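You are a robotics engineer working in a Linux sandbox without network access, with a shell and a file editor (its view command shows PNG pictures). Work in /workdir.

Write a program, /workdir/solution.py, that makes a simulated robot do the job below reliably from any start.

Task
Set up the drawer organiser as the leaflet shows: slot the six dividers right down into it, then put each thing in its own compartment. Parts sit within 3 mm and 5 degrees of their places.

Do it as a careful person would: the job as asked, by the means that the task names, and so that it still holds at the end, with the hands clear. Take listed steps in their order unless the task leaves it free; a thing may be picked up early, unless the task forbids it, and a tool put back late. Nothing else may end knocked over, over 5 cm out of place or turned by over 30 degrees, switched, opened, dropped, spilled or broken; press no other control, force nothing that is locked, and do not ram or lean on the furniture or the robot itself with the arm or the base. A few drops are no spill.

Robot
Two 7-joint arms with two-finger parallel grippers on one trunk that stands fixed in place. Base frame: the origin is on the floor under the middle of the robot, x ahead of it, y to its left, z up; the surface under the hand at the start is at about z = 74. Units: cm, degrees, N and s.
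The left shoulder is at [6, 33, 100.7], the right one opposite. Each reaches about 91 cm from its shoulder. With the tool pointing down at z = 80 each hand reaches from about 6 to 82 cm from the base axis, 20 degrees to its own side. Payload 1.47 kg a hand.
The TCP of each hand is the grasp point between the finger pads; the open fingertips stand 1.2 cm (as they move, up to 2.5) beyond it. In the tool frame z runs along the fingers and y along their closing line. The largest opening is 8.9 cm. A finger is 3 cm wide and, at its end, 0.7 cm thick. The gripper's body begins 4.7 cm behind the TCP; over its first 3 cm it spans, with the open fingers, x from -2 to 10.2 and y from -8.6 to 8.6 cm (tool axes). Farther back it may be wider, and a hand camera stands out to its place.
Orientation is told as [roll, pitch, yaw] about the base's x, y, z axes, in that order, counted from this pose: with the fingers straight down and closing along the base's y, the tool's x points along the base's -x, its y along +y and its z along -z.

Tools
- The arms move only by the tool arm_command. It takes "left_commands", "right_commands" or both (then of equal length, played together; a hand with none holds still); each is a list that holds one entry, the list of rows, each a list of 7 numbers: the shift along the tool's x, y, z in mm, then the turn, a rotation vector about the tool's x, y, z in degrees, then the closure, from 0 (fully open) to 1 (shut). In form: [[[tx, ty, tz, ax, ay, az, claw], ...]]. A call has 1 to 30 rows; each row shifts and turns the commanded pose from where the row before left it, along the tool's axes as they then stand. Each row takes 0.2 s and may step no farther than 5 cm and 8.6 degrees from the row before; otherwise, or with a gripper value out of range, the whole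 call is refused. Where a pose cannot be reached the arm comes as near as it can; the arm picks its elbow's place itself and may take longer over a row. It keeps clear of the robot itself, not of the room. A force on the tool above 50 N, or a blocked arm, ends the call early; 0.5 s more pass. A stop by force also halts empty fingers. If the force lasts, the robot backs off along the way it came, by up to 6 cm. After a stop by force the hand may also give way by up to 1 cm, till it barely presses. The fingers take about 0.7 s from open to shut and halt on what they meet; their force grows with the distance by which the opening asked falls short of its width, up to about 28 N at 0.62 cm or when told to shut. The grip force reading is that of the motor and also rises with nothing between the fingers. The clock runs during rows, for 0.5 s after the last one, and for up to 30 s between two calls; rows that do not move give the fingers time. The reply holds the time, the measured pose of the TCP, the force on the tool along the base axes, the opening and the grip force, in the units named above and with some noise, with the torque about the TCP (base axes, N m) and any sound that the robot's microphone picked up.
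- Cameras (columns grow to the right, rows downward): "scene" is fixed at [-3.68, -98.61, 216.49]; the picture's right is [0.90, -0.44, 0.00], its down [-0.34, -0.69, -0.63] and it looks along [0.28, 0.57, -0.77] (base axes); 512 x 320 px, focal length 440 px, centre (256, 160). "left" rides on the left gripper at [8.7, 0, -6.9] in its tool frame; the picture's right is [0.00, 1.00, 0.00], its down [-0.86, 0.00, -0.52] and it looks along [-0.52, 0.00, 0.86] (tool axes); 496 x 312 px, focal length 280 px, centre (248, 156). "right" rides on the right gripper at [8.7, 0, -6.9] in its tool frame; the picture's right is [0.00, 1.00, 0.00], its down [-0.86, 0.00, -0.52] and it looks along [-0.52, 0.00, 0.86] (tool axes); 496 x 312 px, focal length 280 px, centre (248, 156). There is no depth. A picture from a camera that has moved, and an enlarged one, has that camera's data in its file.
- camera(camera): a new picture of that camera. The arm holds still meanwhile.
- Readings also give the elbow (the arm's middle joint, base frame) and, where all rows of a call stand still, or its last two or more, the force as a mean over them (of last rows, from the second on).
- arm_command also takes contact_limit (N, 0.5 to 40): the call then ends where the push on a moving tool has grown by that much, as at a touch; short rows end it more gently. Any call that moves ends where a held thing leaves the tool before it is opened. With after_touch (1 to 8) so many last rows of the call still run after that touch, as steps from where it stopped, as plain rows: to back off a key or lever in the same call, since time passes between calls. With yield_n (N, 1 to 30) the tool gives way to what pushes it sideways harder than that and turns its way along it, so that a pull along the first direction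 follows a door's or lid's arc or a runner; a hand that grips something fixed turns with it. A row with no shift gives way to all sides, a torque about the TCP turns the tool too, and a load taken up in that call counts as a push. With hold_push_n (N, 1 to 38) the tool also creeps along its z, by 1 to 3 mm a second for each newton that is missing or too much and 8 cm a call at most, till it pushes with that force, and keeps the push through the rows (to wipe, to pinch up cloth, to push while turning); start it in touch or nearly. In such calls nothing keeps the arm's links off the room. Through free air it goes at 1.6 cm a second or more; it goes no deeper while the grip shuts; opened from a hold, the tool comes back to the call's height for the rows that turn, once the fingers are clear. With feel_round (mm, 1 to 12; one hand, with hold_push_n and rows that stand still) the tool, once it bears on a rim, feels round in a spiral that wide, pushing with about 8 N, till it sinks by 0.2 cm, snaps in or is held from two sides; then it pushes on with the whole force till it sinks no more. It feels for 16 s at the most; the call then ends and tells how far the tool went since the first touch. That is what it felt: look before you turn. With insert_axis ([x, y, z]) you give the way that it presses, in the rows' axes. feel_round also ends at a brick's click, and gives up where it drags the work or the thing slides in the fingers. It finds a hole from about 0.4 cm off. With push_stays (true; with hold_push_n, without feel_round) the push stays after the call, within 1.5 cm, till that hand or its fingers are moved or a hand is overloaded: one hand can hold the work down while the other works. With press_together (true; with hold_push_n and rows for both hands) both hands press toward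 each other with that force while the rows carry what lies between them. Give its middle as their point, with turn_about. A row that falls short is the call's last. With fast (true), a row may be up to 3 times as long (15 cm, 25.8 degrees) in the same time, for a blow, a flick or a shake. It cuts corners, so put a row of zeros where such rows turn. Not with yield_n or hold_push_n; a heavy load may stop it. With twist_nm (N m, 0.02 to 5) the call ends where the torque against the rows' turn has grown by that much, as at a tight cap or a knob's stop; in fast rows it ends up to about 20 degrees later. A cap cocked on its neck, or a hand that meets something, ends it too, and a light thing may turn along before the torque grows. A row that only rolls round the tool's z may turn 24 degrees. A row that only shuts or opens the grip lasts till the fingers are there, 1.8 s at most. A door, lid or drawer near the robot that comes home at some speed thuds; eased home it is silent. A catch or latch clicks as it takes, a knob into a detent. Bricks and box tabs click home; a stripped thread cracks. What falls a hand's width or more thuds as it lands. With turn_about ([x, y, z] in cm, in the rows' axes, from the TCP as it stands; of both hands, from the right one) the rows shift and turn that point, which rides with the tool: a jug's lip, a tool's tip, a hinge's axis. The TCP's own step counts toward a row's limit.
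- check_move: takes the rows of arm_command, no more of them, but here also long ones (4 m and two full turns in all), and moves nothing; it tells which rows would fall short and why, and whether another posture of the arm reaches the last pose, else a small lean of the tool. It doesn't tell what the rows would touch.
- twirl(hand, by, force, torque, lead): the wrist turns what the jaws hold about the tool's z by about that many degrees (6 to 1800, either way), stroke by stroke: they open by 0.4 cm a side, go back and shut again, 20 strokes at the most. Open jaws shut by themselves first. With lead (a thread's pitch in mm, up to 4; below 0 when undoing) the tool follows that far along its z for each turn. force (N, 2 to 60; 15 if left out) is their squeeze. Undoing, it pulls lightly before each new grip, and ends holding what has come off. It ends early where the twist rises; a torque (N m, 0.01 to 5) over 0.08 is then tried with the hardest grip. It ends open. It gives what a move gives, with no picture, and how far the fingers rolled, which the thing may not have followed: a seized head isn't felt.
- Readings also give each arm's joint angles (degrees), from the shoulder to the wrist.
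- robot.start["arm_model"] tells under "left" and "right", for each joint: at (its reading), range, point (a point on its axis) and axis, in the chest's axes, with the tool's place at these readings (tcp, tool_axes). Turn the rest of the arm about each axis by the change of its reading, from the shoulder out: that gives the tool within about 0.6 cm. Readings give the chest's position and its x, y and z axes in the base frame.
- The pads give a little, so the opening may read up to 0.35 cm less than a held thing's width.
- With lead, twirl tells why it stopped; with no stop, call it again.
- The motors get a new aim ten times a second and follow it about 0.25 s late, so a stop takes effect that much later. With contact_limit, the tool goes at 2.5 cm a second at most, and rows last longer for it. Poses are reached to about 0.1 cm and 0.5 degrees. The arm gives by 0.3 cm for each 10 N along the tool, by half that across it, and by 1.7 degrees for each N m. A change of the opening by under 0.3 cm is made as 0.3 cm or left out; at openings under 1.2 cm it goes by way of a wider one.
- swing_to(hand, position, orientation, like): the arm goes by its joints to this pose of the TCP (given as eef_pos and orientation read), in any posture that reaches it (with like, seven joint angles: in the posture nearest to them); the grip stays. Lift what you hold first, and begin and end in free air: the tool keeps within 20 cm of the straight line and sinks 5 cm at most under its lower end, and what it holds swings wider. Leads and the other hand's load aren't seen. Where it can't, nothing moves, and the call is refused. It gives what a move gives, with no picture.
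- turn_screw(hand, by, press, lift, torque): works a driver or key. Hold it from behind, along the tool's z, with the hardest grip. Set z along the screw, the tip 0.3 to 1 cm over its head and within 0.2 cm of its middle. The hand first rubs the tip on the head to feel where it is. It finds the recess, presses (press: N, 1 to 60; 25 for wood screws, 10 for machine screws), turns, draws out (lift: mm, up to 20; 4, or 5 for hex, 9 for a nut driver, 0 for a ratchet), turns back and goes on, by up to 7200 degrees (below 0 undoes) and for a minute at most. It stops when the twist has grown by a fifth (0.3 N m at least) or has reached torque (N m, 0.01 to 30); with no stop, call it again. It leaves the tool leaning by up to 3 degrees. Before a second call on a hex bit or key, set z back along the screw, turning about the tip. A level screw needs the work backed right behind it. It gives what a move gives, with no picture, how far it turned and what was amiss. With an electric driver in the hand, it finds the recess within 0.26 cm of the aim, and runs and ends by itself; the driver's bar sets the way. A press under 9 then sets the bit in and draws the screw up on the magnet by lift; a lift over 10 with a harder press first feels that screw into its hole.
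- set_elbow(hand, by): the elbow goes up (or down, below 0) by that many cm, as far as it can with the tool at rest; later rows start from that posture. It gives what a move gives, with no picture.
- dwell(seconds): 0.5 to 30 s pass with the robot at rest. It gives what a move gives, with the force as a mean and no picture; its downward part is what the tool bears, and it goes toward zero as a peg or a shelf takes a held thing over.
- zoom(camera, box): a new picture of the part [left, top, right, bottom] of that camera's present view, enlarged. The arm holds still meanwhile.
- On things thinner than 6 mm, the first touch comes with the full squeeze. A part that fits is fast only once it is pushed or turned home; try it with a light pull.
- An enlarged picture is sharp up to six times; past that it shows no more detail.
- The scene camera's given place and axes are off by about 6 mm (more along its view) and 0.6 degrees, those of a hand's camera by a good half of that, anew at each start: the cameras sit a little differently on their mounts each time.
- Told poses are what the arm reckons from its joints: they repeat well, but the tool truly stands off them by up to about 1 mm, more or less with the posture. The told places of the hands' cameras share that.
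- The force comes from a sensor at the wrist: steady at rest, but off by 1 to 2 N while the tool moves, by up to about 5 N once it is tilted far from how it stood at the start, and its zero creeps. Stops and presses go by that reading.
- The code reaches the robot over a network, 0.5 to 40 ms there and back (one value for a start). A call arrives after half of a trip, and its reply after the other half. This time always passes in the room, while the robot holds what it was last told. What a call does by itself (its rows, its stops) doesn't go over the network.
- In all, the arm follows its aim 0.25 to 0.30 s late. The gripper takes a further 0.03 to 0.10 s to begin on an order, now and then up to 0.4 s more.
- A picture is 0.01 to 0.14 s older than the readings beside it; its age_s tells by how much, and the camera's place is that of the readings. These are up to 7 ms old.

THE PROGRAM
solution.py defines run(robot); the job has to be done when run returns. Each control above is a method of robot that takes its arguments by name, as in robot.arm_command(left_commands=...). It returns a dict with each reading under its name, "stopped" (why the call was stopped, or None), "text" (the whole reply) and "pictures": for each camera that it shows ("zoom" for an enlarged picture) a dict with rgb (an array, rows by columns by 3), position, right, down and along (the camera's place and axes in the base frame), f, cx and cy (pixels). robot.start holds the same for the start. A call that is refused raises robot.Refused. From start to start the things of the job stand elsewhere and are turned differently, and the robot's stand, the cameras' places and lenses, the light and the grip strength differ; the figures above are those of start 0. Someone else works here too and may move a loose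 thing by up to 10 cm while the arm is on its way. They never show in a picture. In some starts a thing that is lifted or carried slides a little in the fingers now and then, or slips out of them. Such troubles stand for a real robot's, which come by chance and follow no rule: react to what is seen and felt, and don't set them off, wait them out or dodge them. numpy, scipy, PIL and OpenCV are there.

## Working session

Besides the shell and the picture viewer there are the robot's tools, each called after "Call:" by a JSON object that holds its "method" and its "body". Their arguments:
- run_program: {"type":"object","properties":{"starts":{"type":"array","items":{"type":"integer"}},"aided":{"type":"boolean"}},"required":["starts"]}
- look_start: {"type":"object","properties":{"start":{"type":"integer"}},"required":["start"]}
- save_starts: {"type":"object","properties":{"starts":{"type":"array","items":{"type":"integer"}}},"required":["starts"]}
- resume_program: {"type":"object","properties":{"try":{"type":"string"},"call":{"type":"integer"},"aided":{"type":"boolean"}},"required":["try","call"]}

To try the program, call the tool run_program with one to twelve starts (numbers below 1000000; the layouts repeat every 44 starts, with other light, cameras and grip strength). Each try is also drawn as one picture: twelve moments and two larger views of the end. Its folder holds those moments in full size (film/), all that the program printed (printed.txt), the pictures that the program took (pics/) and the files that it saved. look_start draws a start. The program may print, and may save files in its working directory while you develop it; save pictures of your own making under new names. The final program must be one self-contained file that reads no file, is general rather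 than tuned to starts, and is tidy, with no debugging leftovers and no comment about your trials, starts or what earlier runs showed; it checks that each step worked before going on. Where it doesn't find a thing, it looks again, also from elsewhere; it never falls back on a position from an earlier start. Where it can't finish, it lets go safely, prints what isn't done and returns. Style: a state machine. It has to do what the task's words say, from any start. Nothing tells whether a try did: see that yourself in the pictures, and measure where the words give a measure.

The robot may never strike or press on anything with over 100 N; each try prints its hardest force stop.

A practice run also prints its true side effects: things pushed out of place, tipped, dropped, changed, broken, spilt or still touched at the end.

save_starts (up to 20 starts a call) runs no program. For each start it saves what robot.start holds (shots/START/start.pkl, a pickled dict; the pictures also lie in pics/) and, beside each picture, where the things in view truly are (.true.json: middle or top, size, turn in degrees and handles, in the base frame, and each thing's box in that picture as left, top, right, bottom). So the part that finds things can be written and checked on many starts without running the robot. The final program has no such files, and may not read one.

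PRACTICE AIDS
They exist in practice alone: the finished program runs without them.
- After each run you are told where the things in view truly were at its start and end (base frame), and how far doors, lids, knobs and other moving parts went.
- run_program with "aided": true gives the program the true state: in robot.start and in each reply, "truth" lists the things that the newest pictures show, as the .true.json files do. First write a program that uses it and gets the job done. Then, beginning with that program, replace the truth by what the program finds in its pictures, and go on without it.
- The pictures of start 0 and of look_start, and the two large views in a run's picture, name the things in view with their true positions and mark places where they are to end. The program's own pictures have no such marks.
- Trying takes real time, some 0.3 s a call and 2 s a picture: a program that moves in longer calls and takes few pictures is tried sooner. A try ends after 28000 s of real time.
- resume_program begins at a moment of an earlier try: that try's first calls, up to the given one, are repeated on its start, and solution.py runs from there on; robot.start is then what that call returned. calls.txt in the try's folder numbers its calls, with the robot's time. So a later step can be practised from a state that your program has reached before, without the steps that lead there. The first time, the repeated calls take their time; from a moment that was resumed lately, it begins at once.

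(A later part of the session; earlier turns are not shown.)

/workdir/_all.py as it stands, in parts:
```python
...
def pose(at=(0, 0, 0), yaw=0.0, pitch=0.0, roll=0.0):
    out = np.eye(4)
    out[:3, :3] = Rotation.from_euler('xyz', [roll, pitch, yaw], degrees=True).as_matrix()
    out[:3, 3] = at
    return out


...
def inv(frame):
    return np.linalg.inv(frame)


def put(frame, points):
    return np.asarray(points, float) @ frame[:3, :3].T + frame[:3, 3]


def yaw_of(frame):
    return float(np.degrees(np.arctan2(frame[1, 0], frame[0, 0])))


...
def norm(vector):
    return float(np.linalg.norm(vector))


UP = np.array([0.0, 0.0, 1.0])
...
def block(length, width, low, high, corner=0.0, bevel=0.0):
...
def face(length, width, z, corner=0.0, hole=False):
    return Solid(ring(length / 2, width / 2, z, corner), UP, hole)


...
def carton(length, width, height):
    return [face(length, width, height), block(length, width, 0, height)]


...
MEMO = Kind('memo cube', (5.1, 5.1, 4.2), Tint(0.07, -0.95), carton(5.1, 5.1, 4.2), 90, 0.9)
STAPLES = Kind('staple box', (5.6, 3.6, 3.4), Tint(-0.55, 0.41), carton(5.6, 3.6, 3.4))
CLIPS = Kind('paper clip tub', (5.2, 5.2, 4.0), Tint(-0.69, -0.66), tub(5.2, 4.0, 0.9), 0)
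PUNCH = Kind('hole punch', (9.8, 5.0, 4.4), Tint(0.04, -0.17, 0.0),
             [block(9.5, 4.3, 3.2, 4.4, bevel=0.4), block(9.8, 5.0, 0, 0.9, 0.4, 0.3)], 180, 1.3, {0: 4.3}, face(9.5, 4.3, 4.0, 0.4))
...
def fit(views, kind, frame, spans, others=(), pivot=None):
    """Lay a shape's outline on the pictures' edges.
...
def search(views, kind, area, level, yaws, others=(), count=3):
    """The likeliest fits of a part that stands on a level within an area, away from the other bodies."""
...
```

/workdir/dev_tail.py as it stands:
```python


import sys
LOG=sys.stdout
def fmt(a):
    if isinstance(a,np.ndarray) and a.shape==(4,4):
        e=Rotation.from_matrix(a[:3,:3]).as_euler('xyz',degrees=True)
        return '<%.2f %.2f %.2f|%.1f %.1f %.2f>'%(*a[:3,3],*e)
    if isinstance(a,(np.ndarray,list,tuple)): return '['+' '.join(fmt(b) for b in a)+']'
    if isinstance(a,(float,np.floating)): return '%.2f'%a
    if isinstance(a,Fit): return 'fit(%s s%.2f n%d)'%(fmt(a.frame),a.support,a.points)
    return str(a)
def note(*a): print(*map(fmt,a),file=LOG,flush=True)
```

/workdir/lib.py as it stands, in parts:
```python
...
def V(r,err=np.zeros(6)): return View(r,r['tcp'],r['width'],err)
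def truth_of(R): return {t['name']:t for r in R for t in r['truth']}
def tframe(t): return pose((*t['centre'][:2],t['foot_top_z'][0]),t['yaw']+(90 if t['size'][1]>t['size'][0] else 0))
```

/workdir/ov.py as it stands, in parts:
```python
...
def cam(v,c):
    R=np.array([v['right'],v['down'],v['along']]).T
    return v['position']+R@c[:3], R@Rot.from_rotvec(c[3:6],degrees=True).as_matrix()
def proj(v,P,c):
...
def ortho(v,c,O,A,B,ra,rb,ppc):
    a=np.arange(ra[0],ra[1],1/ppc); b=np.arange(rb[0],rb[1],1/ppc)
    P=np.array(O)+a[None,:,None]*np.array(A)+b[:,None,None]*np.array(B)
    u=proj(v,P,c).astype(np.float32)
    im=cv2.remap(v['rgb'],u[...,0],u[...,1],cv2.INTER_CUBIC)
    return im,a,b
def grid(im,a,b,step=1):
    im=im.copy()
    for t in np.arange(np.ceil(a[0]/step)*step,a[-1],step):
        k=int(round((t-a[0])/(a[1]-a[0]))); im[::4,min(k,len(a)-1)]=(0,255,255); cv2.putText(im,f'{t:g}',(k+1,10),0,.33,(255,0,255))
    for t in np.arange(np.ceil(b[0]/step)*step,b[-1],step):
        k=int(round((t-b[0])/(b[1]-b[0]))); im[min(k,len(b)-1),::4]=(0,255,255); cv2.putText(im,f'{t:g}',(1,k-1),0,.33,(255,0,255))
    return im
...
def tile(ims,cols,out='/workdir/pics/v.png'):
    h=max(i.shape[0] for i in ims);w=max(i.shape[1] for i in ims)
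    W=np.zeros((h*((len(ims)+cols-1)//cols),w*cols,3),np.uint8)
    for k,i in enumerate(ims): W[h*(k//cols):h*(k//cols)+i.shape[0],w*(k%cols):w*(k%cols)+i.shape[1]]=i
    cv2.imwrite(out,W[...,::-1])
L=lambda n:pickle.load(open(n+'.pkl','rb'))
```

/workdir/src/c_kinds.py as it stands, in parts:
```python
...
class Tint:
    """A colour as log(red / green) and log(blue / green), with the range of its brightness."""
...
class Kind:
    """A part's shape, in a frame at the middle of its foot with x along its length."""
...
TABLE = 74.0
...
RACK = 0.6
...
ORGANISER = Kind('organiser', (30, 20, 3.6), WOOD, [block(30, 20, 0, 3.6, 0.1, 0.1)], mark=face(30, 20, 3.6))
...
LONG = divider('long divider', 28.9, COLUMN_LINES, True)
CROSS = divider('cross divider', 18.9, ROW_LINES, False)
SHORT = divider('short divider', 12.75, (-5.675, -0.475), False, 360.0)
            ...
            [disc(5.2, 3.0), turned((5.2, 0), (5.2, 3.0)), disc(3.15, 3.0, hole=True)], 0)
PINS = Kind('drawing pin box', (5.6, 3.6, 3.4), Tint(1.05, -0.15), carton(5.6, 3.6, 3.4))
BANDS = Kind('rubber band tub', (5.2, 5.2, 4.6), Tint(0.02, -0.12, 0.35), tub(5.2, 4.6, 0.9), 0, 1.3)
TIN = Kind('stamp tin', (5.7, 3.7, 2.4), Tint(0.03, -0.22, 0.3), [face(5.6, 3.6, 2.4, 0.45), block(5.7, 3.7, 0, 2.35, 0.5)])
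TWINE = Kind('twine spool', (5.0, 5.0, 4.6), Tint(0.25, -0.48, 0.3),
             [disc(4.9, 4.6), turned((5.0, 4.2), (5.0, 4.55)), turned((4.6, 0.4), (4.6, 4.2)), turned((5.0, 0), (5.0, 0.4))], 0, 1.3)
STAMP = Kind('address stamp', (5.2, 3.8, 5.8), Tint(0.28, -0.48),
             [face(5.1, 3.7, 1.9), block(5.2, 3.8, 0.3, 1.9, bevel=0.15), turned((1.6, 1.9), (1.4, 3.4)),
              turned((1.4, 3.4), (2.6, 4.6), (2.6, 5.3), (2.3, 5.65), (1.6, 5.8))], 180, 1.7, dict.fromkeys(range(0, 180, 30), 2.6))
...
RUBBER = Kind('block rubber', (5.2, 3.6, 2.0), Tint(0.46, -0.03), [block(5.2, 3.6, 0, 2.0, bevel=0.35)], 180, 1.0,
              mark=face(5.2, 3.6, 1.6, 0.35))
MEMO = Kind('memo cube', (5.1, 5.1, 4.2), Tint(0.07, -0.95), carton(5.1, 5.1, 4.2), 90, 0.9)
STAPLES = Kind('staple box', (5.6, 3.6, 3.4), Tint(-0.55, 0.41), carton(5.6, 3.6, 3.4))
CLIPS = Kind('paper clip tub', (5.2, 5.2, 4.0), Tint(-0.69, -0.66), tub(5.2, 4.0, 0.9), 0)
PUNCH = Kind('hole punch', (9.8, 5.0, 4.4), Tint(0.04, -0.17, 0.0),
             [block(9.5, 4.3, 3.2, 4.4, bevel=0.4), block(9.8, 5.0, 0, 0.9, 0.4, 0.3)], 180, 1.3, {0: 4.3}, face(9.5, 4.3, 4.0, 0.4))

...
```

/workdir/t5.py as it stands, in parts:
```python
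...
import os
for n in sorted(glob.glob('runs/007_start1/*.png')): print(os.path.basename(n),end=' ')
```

View /workdir/pics/v.png

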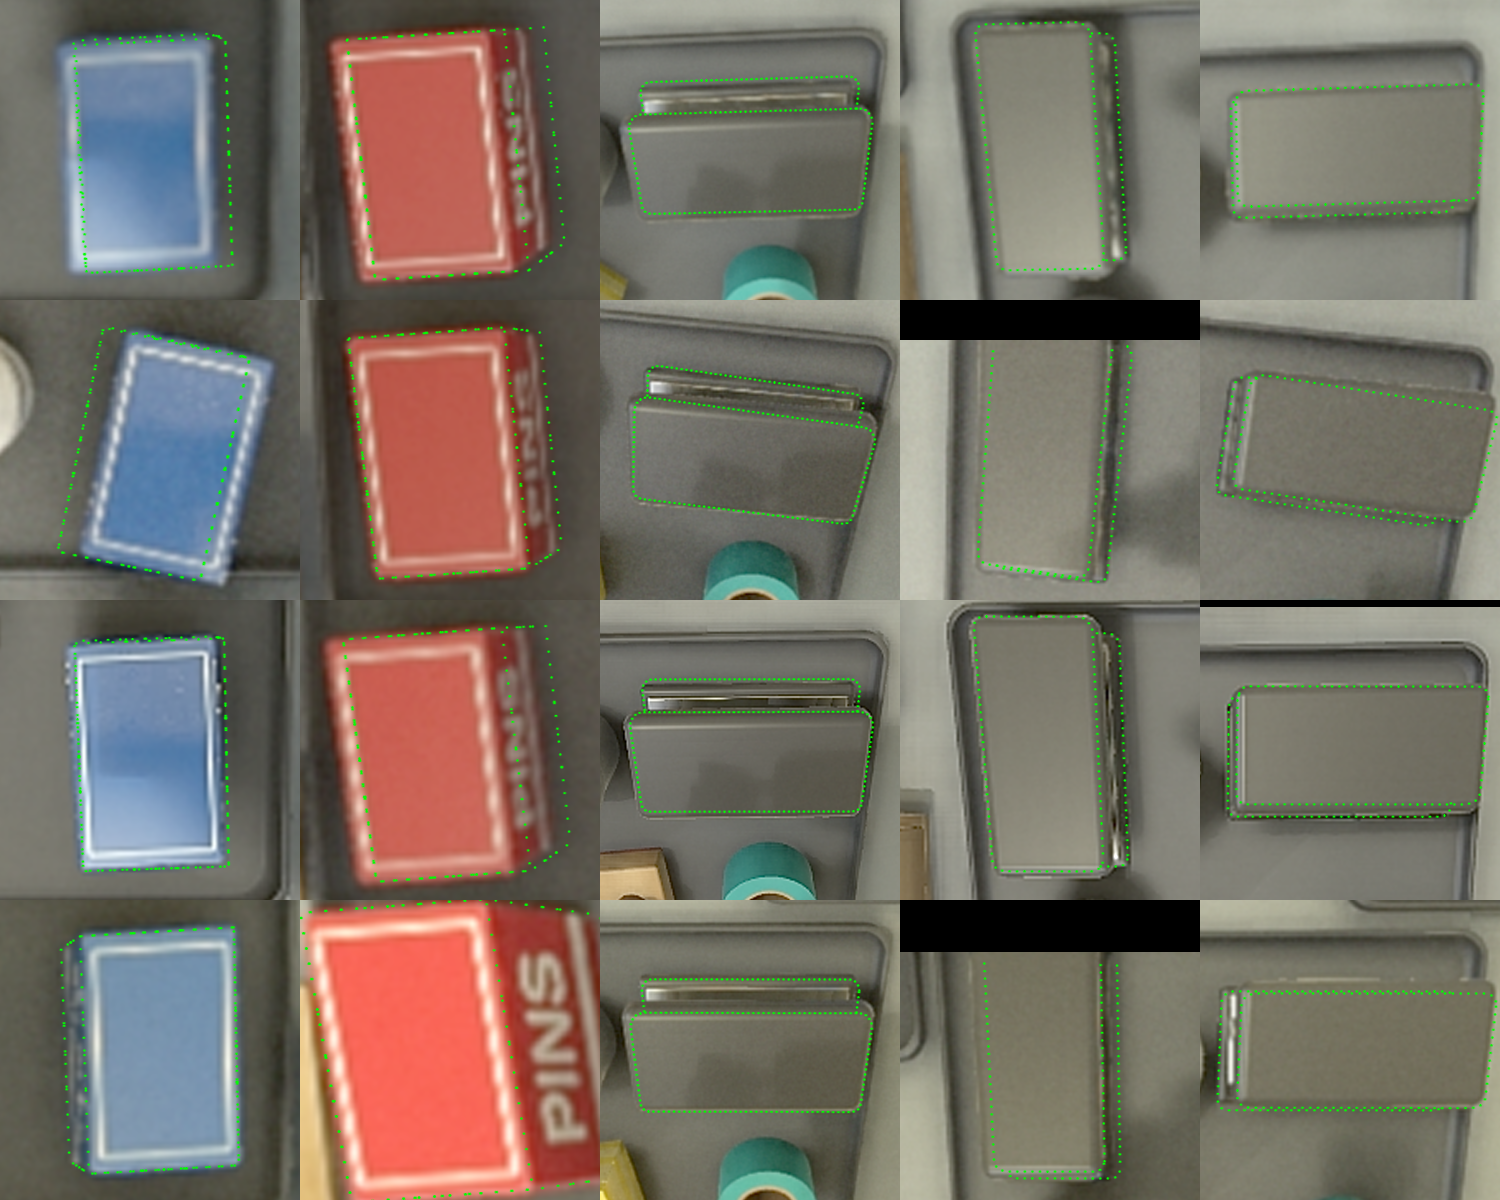

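```bash
cd /workdir && cat > t8.py <<'E'
from lib import *
import ov
ims=[]
def one(n,name,z,ra,rb,side=None):
    v=ov.L('runs/007_start1/'+n); t=[t for t in v['truth'] if t['name']==name][0]; G=tframe(t)
    hand='left' if norm(np.array(v['last']['left_eef_pos'])-v['position'])<13 else 'right'
    c=ov.CL if hand=='left' else ov.CR
    if side is None: im,a,b=ov.ortho(v,c,put(G,[0,0,z]),G[:3,0],G[:3,1],ra,rb,65)
    else:
        sg=np.sign(put(inv(G),v['position'])[1]); im,a,b=ov.ortho(v,c,put(G,[0,sg*side,0]),G[:3,0],-UP,ra,rb,65)
    im=(255*(im/255)**.6).astype(np.uint8); ims.append(ov.grid(im,a,b)); print(n,put(inv(G),v['position']))
one('staples','staple box',3.4,(-3.3,3.3),(-2.5,2.5))
one('punch180','hole punch',4.1,(-5.5,5.5),(-3,3))
one('punch270','hole punch',0,(-5.5,5.5),(-5.5,.7),2.15)
one('punch90','hole punch',0,(-5.5,5.5),(-5.5,.7),2.15)
one('punch270','hole punch',4.2,(-5.5,5.5),(-3,3))
one('punch90','hole punch',4.2,(-5.5,5.5),(-3,3))
tile(ims,2)
E
python t8.py
```

```text
staples [-21.29  16.35  21.81]
punch180 [12.55 -0.02 29.4 ]
punch270 [ -0.03 -23.52  20.78]
punch90 [-2.74 19.93 22.06]
punch270 [ -0.03 -23.52  20.78]
punch90 [-2.74 19.93 22.06]
```

View /workdir/pics/v.png

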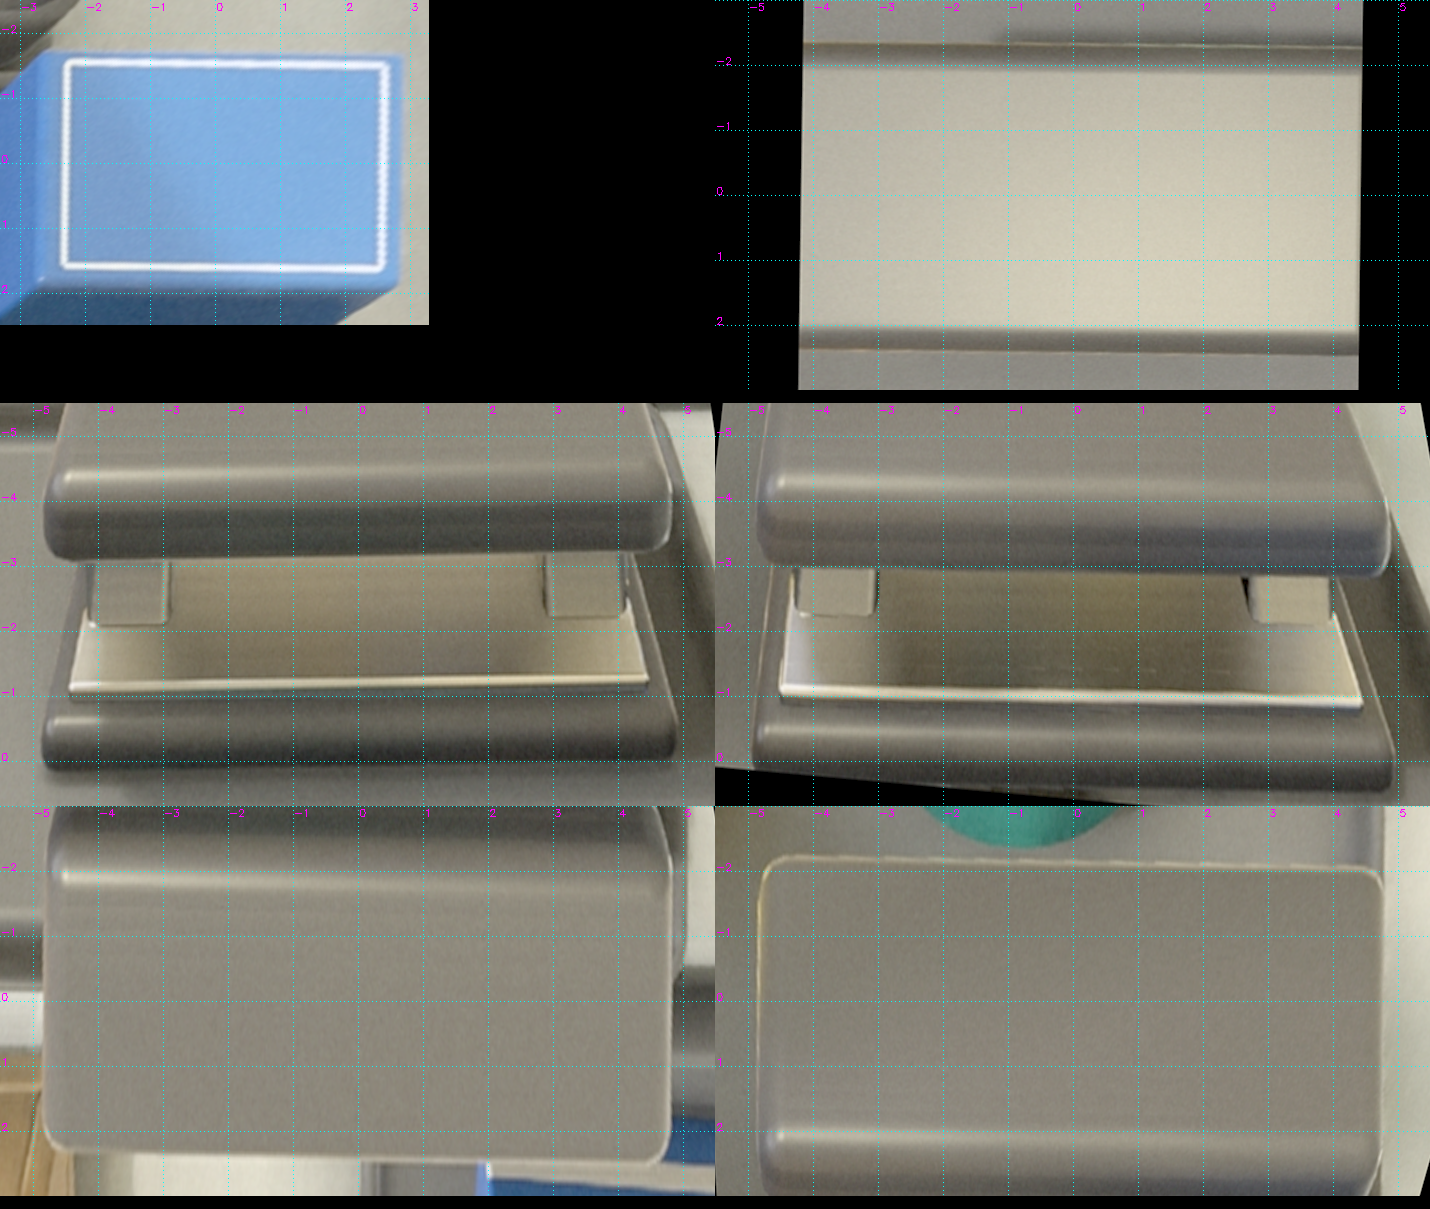

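```bash
cd /workdir && python - <<'E'
s=open('src/c_kinds.py').read()
s=s.replace("PINS = Kind('drawing pin box', (5.6, 3.6, 3.4), Tint(1.05, -0.15), carton(5.6, 3.6, 3.4))","PRINTED_BOX = [*carton(5.6, 3.6, 3.4), face(5.02, 3.28, 3.4, hole=True), face(4.72, 2.98, 3.4)]\nPINS = Kind('drawing pin box', (5.6, 3.6, 3.4), Tint(1.12, -0.18), PRINTED_BOX)")
s=s.replace("Tint(-0.55, 0.41), carton(5.6, 3.6, 3.4))","Tint(-0.55, 0.41), PRINTED_BOX)")
s=s.replace("[block(9.5, 4.3, 3.2, 4.4, bevel=0.4), block(9.8, 5.0, 0, 0.9, 0.4, 0.3)], 180, 1.3, {0: 4.3}, face(9.5, 4.3, 4.0, 0.4))","[block(9.6, 4.6, 3.2, 4.4, bevel=0.35), block(9.8, 5.0, 0, 0.9, bevel=0.3), face(9.0, 4.2, 1.05)], 180, 1.3,\n             {0: 4.6}, face(9.5, 4.4, 4.15, 0.35))")
s=s.replace("Tint(0.25, -0.48, 0.3)","Tint(0.24, -0.51, 0.3)").replace("Tint(0.28, -0.48)","Tint(0.26, -0.48)")
open('src/c_kinds.py','w').write(s)
E
python t6.py | grep -E "^(staple|drawing p|hole)"; cat > t9.py <<'E'
from lib import *
C=pickle.load(open('cal008.pkl','rb')); F=pickle.load(open('found008.pkl','rb'))
# dividers by search, single-view fits of near views
for f in sorted(glob.glob('runs/008_*/rec.pkl')):
    R=pickle.load(open(f,'rb')); T=truth_of(R); box=C[f,'left'][1]
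    vs=[V(r,C[f,r['hand']][0]) for r in R if r['tag'] in('over','back','rack') and r['hand']=='left']
    others=[(ORGANISER.solids,box)]; t=time.time(); D=tframe(T['cross divider']); o=[]
    vc=[V(r,C[f,'left'][0]) for r in R if r['tag'] in('rackc','rackl')]
    for k in (LONG,LONG,CROSS,CROSS,CROSS,SHORT):
        x,y=box[:2,3]
        fd=search(vs,k,(x-22,x+32,y+13,y+48),TABLE+RACK,np.arange(-8,8.1,1),others,2)
        G=fd[0][1].frame; others.append((k.solids,G)); g=fit(vc,k,G,(.5,.3,0,0,0,1))
        o.append('%.2f/%.2f %.2f %.2f %.1f [%.2f %.2f]'%(fd[0][0],fd[0][1].support,*(G-D)[:2,3],yaw_of(G),*(g.frame-G)[:2,3]))
    print(f[9:16],' | '.join(o),round(time.time()-t))
    for k in (PUNCH,STAMP,BANDS,RUBBER):
        for r in R:
            if r['tag']=='near '+k.name:
                G=F[f,k.name]; g=fit([V(r,C[f,'right'][0])],k,G@pose((.4,-.3,0),3),(1,1,0,0,0,8)); g2=fit([V(r,C[f,'right'][0])],k,g.frame,(.3,.3,.5,0,0,3))
                print('     ',k.name[:8],(g.frame-tframe(T[k.name]))[:2,3],round(g.support,2),(g2.frame-tframe(T[k.name]))[:3,3],end='')
    print()
E
python t9.py
```

```text
staple bo 0.52 0.73 0.4/0      |0.46 0.74 0.9/0      |0.45 0.79 0.5/0      |0.39 0.79 0.4/0      |0.46 0.82 0.5/0      |0.49 0.71 1.3/0      |0.46 0.69 0.7/1      
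drawing p 0.50 0.82            |0.47 0.75            |0.50 0.74            |0.50 0.87            |0.48 0.88            |0.51 0.81            |0.45 0.73            
hole punc 0.38 0.61 1.2/0(0.08)|0.27 0.65 2.3/0(0.07)|0.42 0.72 2.0/0(0.09)|0.25 0.63 2.6/0(0.08)|0.36 0.72 0.8/0(0.11)|0.36 0.53 2.4/0(0.06)|0.32 0.53 1.7/1(0.10)
drawing pin box          18 rg [1.01 1.16 1.36] bg [-0.24 -0.19 -0.17] max [127. 166. 222.]
hole punch               26 rg [0.   0.03 0.08] bg [-0.25 -0.17 -0.14] max [49. 69. 91.]
start0/ 0.45/0.88 0.07 9.59 0.1 [0.05 0.02] | 0.43/0.86 0.08 12.78 0.1 [0.03 0.02] | 0.62/0.92 0.00 3.19 -0.0 [-0.03 0.03] | 0.63/0.87 0.00 6.39 0.1 [-0.03 0.02] | 0.60/0.86 0.02 -0.01 0.0 [-0.03 0.03] | 0.58/0.90 0.02 -3.19 0.0 [0.03 0.03] 3
      hole pun [ 0.07 -0.01] 0.65 [ 0.13 -0.08 -0.21]      address  [-0.02 -0.05] 0.86 [-0.   -0.03  0.08]      block ru [ 0.05 -0.01] 0.9 [ 0.06 -0.03 -0.05]
start12 0.38/0.88 -0.11 9.55 0.5 [0.06 0.01] | 0.36/0.84 -0.09 12.75 0.5 [0.01 0.01] | 0.61/0.89 -0.02 3.15 0.4 [-0.07 0.03] | 0.61/0.86 -0.05 6.34 0.4 [-0.08 0.03] | 0.60/0.87 -0.00 -0.05 0.4 [-0.03 0.04] | 0.60/0.92 0.08 -3.24 0.5 [-0.09 0.03] 3
      hole pun [ 0.29 -0.07] 0.68 [ 0.13 -0.09 -0.08]      address  [ 0.12 -0.08] 0.88 [ 0.12 -0.08  0.02]      block ru [ 0.06 -0.14] 0.91 [ 0.09 -0.19 -0.12]
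start13 0.44/0.85 0.02 9.55 0.1 [0.08 0.01] | 0.35/0.79 0.06 12.75 0.1 [0.02 -0.00] | 0.65/0.90 0.01 3.13 -0.1 [-0.05 0.05] | 0.63/0.85 -0.01 -0.06 -0.0 [-0.03 0.05] | 0.62/0.82 -0.00 6.35 0.1 [-0.04 0.03] | 0.57/0.87 -0.00 -3.24 -0.0 [0.02 0.04] 3
      hole pun [ 0.03 -0.07] 0.73 [ 0.13 -0.13 -0.25]      address  [-0.   -0.01] 0.86 [ 0.   -0.    0.02]      block ru [-0.02 -0.03] 0.88 [ 0.05 -0.11 -0.29]
start2/ 0.45/0.83 0.14 9.55 0.1 [-0.05 0.01] | 0.35/0.84 0.05 12.75 0.1 [0.08 0.02] | 0.63/0.88 0.06 6.35 0.0 [-0.03 0.01] | 0.60/0.92 0.08 3.15 -0.0 [-0.05 0.02] | 0.62/0.86 0.06 -0.05 -0.1 [-0.02 0.01] | 0.62/0.85 0.09 -3.25 -0.1 [-0.02 0.01] 3
      hole pun [0.12 0.04] 0.64 [ 0.13  0.01 -0.06]      address  [0.01 0.  ] 0.88 [0.06 0.07 0.18]      block ru [ 0.06 -0.02] 0.99 [ 0.06 -0.03 -0.02]
start3/ 0.41/0.87 0.06 9.63 0.0 [0.02 -0.01] | 0.35/0.87 -0.02 12.83 0.0 [0.07 -0.00] | 0.61/0.90 -0.01 6.43 0.0 [-0.04 -0.00] | 0.59/0.92 -0.00 3.24 -0.0 [-0.06 -0.00] | 0.57/0.88 -0.04 0.04 -0.0 [-0.02 -0.01] | 0.59/0.90 0.00 -3.15 -0.0 [-0.02 -0.01] 3
      hole pun [-0.02  0.07] 0.71 [0.05 0.27 0.25]      address  [0.08 0.06] 0.91 [0.1  0.09 0.07]      block ru [0.06 0.07] 0.97 [ 0.08  0.03 -0.11]
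start6/ 0.39/0.85 0.22 9.62 -0.7 [0.04 -0.02] | 0.28/0.64 -4.90 3.27 -0.8 [-0.13 0.02] | 0.55/0.83 0.16 6.41 -0.8 [-0.08 -0.00] | 0.51/0.85 0.08 0.00 -0.8 [-0.10 0.02] | 0.30/0.74 -4.71 12.87 -0.7 [-0.01 0.00] | 0.48/0.88 0.03 -3.18 -0.9 [-0.03 0.01] 3
      hole pun [ 0.22 -0.1 ] 0.67 [ 0.25 -0.15 -0.11]      address  [-0.02 -0.12] 0.78 [ 0.12 -0.    0.28]      block ru [ 0.06 -0.07] 0.91 [ 0.05 -0.06  0.04]
start8/ 0.49/0.84 0.14 9.67 0.1 [0.01 0.04] | 0.44/0.78 0.03 12.88 0.1 [0.13 0.04] | 0.68/0.90 0.11 3.28 0.1 [-0.09 0.04] | 0.69/0.86 0.10 0.08 0.0 [-0.06 0.04] | 0.67/0.84 0.10 6.48 0.1 [-0.08 0.04] | 0.69/0.84 0.13 -3.12 0.0 [-0.03 0.04] 3
      hole pun [ 0.13 -0.03] 0.6 [0.04 0.19 0.33]      address  [-0.04 -0.07] 0.76 [0.1  0.07 0.31]      block ru [ 0.04 -0.05] 0.91 [ 0.05 -0.07 -0.04]
```

```bash
cd /workdir && df -h . | tail -1; du -sh runs; ls runs/008_start0/pics | head -4; cat runs/008_start0/printed.txt | head -30; python -c "
import pickle,numpy as np
d=pickle.load(open('shots/0/start.pkl','rb'))
print([k for k in d])
for h in ('left','right'):
  m=d['arm_model'][h]
  print(h, m if not isinstance(m,dict) else {k:(v if k!='joints' else [(j['range'],j['point']) for j in v]) for k,v in m.items()})
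for s in range(20):
  d=pickle.load(open(f'shots/{s}/start.pkl','rb')); print(d['left_eef_pos'],d['right_eef_pos'],d['chest position'],end=' | ')
" | cut -c1-2500; cat runs/008_start0/log.txt | cut -c1-140 | head -14
```

```text
/dev/vda        252G  1.7G   80G   3% /
251M	runs
000_left.json
000_left.png
000_right.json
000_right.png
['stopped', 'text', 't', 'left_eef_pos', 'left_orientation', 'left_contact_force', 'left_moment', 'left_width', 'left_grasp_force', 'left_joint angles', 'left_elbow', 'right_eef_pos', 'right_orientation', 'right_contact_force', 'right_moment', 'right_width', 'right_grasp_force', 'right_joint angles', 'right_elbow', 'chest position', 'chest axes', 'pictures', 'arm_model']
left {'at': [122.22, -33.62, -98.37, 95.58, -33.71, 80.66, -151.56], 'range': [[-175.0, 175.0], [-116.0, 118.0], [-175.0, 175.0], [-3.0, 181.0], [-175.0, 175.0], [-95.0, 178.0], [-175.0, 175.0]], 'point': [[6.0, 33.0, 0.0], [6.0, 33.0, 0.0], [14.65, 46.72, 24.4], [19.38, 44.49, 23.98], [52.09, 31.74, 24.82], [52.09, 31.74, 24.82], [58.79, 28.12, 15.12]], 'axis': [[0.0, 0.0, -1.0], [0.846, -0.5332, 0.0], [-0.2952, -0.4684, -0.8327], [0.3162, 0.7746, -0.5478], [-0.8686, 0.4686, 0.1612], [0.4748, 0.8801, 0.0], [-0.0009, 0.0005, 1.0]], 'slides': [False, False, False, False, False, False, False], 'tcp': [58.8, 28.11, 0.15], 'tool_axes': [[-1.0, -0.0017, -0.0009], [-0.0017, 1.0, -0.0005], [0.0009, -0.0005, -1.0]]}
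right {'at': [85.08, -23.16, -49.76, 113.04, -17.69, 82.69, -139.98], 'range': [[-175.0, 175.0], [-116.0, 118.0], [-175.0, 175.0], [-3.0, 181.0], [-175.0, 175.0], [-95.0, 178.0], [-175.0, 175.0]], 'point': [[6.0, -33.0, 0.0], [6.0, -33.0, 0.0], [5.01, -44.48, 26.94], [9.27, -41.72, 28.27], [37.52, -21.08, 31.28], [37.52, -21.08, 31.28], [43.36, -16.19, 21.59]], 'axis': [[0.0, 0.0, 1.0], [-0.9963, 0.0857, 0.0], [-0.0337, -0.3919, 0.9194], [-0.5834, 0.7546, 0.3002], [0.7599, 0.6377, -0.126], [-0.6429, 0.7659, -0.0013], [0.0018, -0.0001, -1.0]], 'slides': [False, False, False, False, False, False, False], 'tcp': [43.39, -16.19, 6.61], 'tool_axes': [[-1.0, 0.0001, -0.0018], [0.0001, 1.0, -0.0001], [0.0018, -0.0001, -1.0]]}
[58.79, 28.13, 100.82] [43.38, -16.19, 107.32] [0.0, -0.02, 100.7] | [45.47, 27.98, 101.61] [38.62, -6.6, 107.15] [0.0, -0.0, 100.71] | [36.9, 13.17, 107.94] [40.83, -21.83, 108.17] [-0.01, 0.01, 100.7] | [47.14, 25.2, 101.51] [41.39, -20.75, 106.48] [0.0, 0.0, 100.7] | [36.89, 27.94, 109.17] [37.87, -9.96, 106.09] [0.0, 0.02, 100.71] | [42.72, 17.8, 101.09] [43.4, -15.96, 101.43] [-0.0, -0.01, 100.69] | [48.13, 30.87, 101.69] [44.59, -12.52, 105.29] [0.0, 0.0, 100.7] | [39.13, 24.69, 104.54] [43.82, -14.91, 106.01] [-0.0, -0.0, 100.68] | [35.72, 16.25, 109.15] [43.21, -16.6, 104.86] [-0.0, 0.0, 100.7] | [46.55, 21.99, 99.26] [44.14, -13.94, 102.2] [0.02, 0.0, 100.7] | [41.53, 20.37, 105.86] [43.5, -15.61, 106.63] [0.0, 0.02, 100.7] | [45.7, 7.28, 101.79] [43.32, -31.29, 101.59] [-0.02, 0.0, 100.71] | [44.18, 13.82, 99.96] [44.75, -27.53, 98.48] [0.0, 0.01, 100.69] | [43.73, 22.82, 101.88] [44.59, -12.48, 102.42] [-0.01, 0.01, 100.7] | [40.83, 21.84, 109.14] [43.28, -16.46, 100.38] [-0.01, 0.02, 100.71] | [43.95, 14.62, 101.59] [42.71, -17.8, 107.22] [-0.01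, -0.01, 100.69] | [40.84, 21.78, 108.56] [50.51, -27.1, 98.64] [0.01, 0.0, 100.7] | [41.6, 20.39, 103.27] [37.24, -12.09, 107.51] [0.02, 0.0, 100.7] | [43.61, 15.62, 103.78] [40.71, -22.07, 108.95] [-0.0, -0.01, 100.71] | [38.98, 25.0, 109.13] [48.6, -10.39, 104.87] [-0.02, 0.0, 100.7] | 
right [ 32. -45. 105. -90.   0.] 0.07 [34.3, -53.8, -37.3, 134.5, -29.2, 92.5, -81.5] None
left [ 40.  30. 105.  90.   0.] 0.04 [56.8, -36.8, -38.4, 127.8, -22.2, 83.3, -62.9] None
left [ 49.3  18.  108.  180.   26.1] 0.11 [38.1, -23.0, -13.0, 128.9, -20.2, 50.8, 34.8] None
left [ 42.1   5.   92.1 180.   20.1] 0.1 [41.3, -8.0, 0.7, 138.9, -23.1, 36.0, 59.4] None
left [ 45.9   5.7  90.2 270.    3.1] 0.08 [36.8, 8.2, -1.4, 117.8, -2.7, 56.0, 126.7] None
left [45.9  4.3 90.2 90.   3.1] 0.09 [24.7, 7.1, 10.3, 120.1, 1.5, 51.2, -55.9] None
left [45.9  9.7 99.6 90.  26.1] 0.08 [23.3, -9.1, -3.0, 126.8, 29.2, 56.4, -84.8] None
left [46.   8.3 91.8 25.   6.1] 0.04 [27.5, 5.8, 2.0, 117.8, 5.6, 60.1, -128.4] None
left [59.9 20.6 96.  90.  21.1] 0.08 [13.3, 14.9, -9.2, 101.6, 26.0, 64.5, -97.3] None
left [ 61.6  11.   95.8 180.   23.1] 0.12 [39.1, 11.9, -16.3, 111.9, -9.9, 35.6, 31.2] None
left [ 47.6  33.7  98.  180.   19.1] 0.05 [29.8, -27.4, -29.1, 144.0, -19.9, 42.5, 13.8] None
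left [ 53.   30.7  89.5 180.    0. ] 0.14 [37.0, 6.4, -35.1, 123.0, 4.6, 51.9, -0.6] None
left [ 58.3  40.3  93.5 180.    0. ] 0.09 [26.2, 15.5, -37.5, 106.6, 10.6, 61.4, -15.4] None
left [ 32.  48. 105.  90.   0.] 0.12 [24.8, -48.6, -36.7, 133.4, -26.5, 88.7, -90.9] None
```

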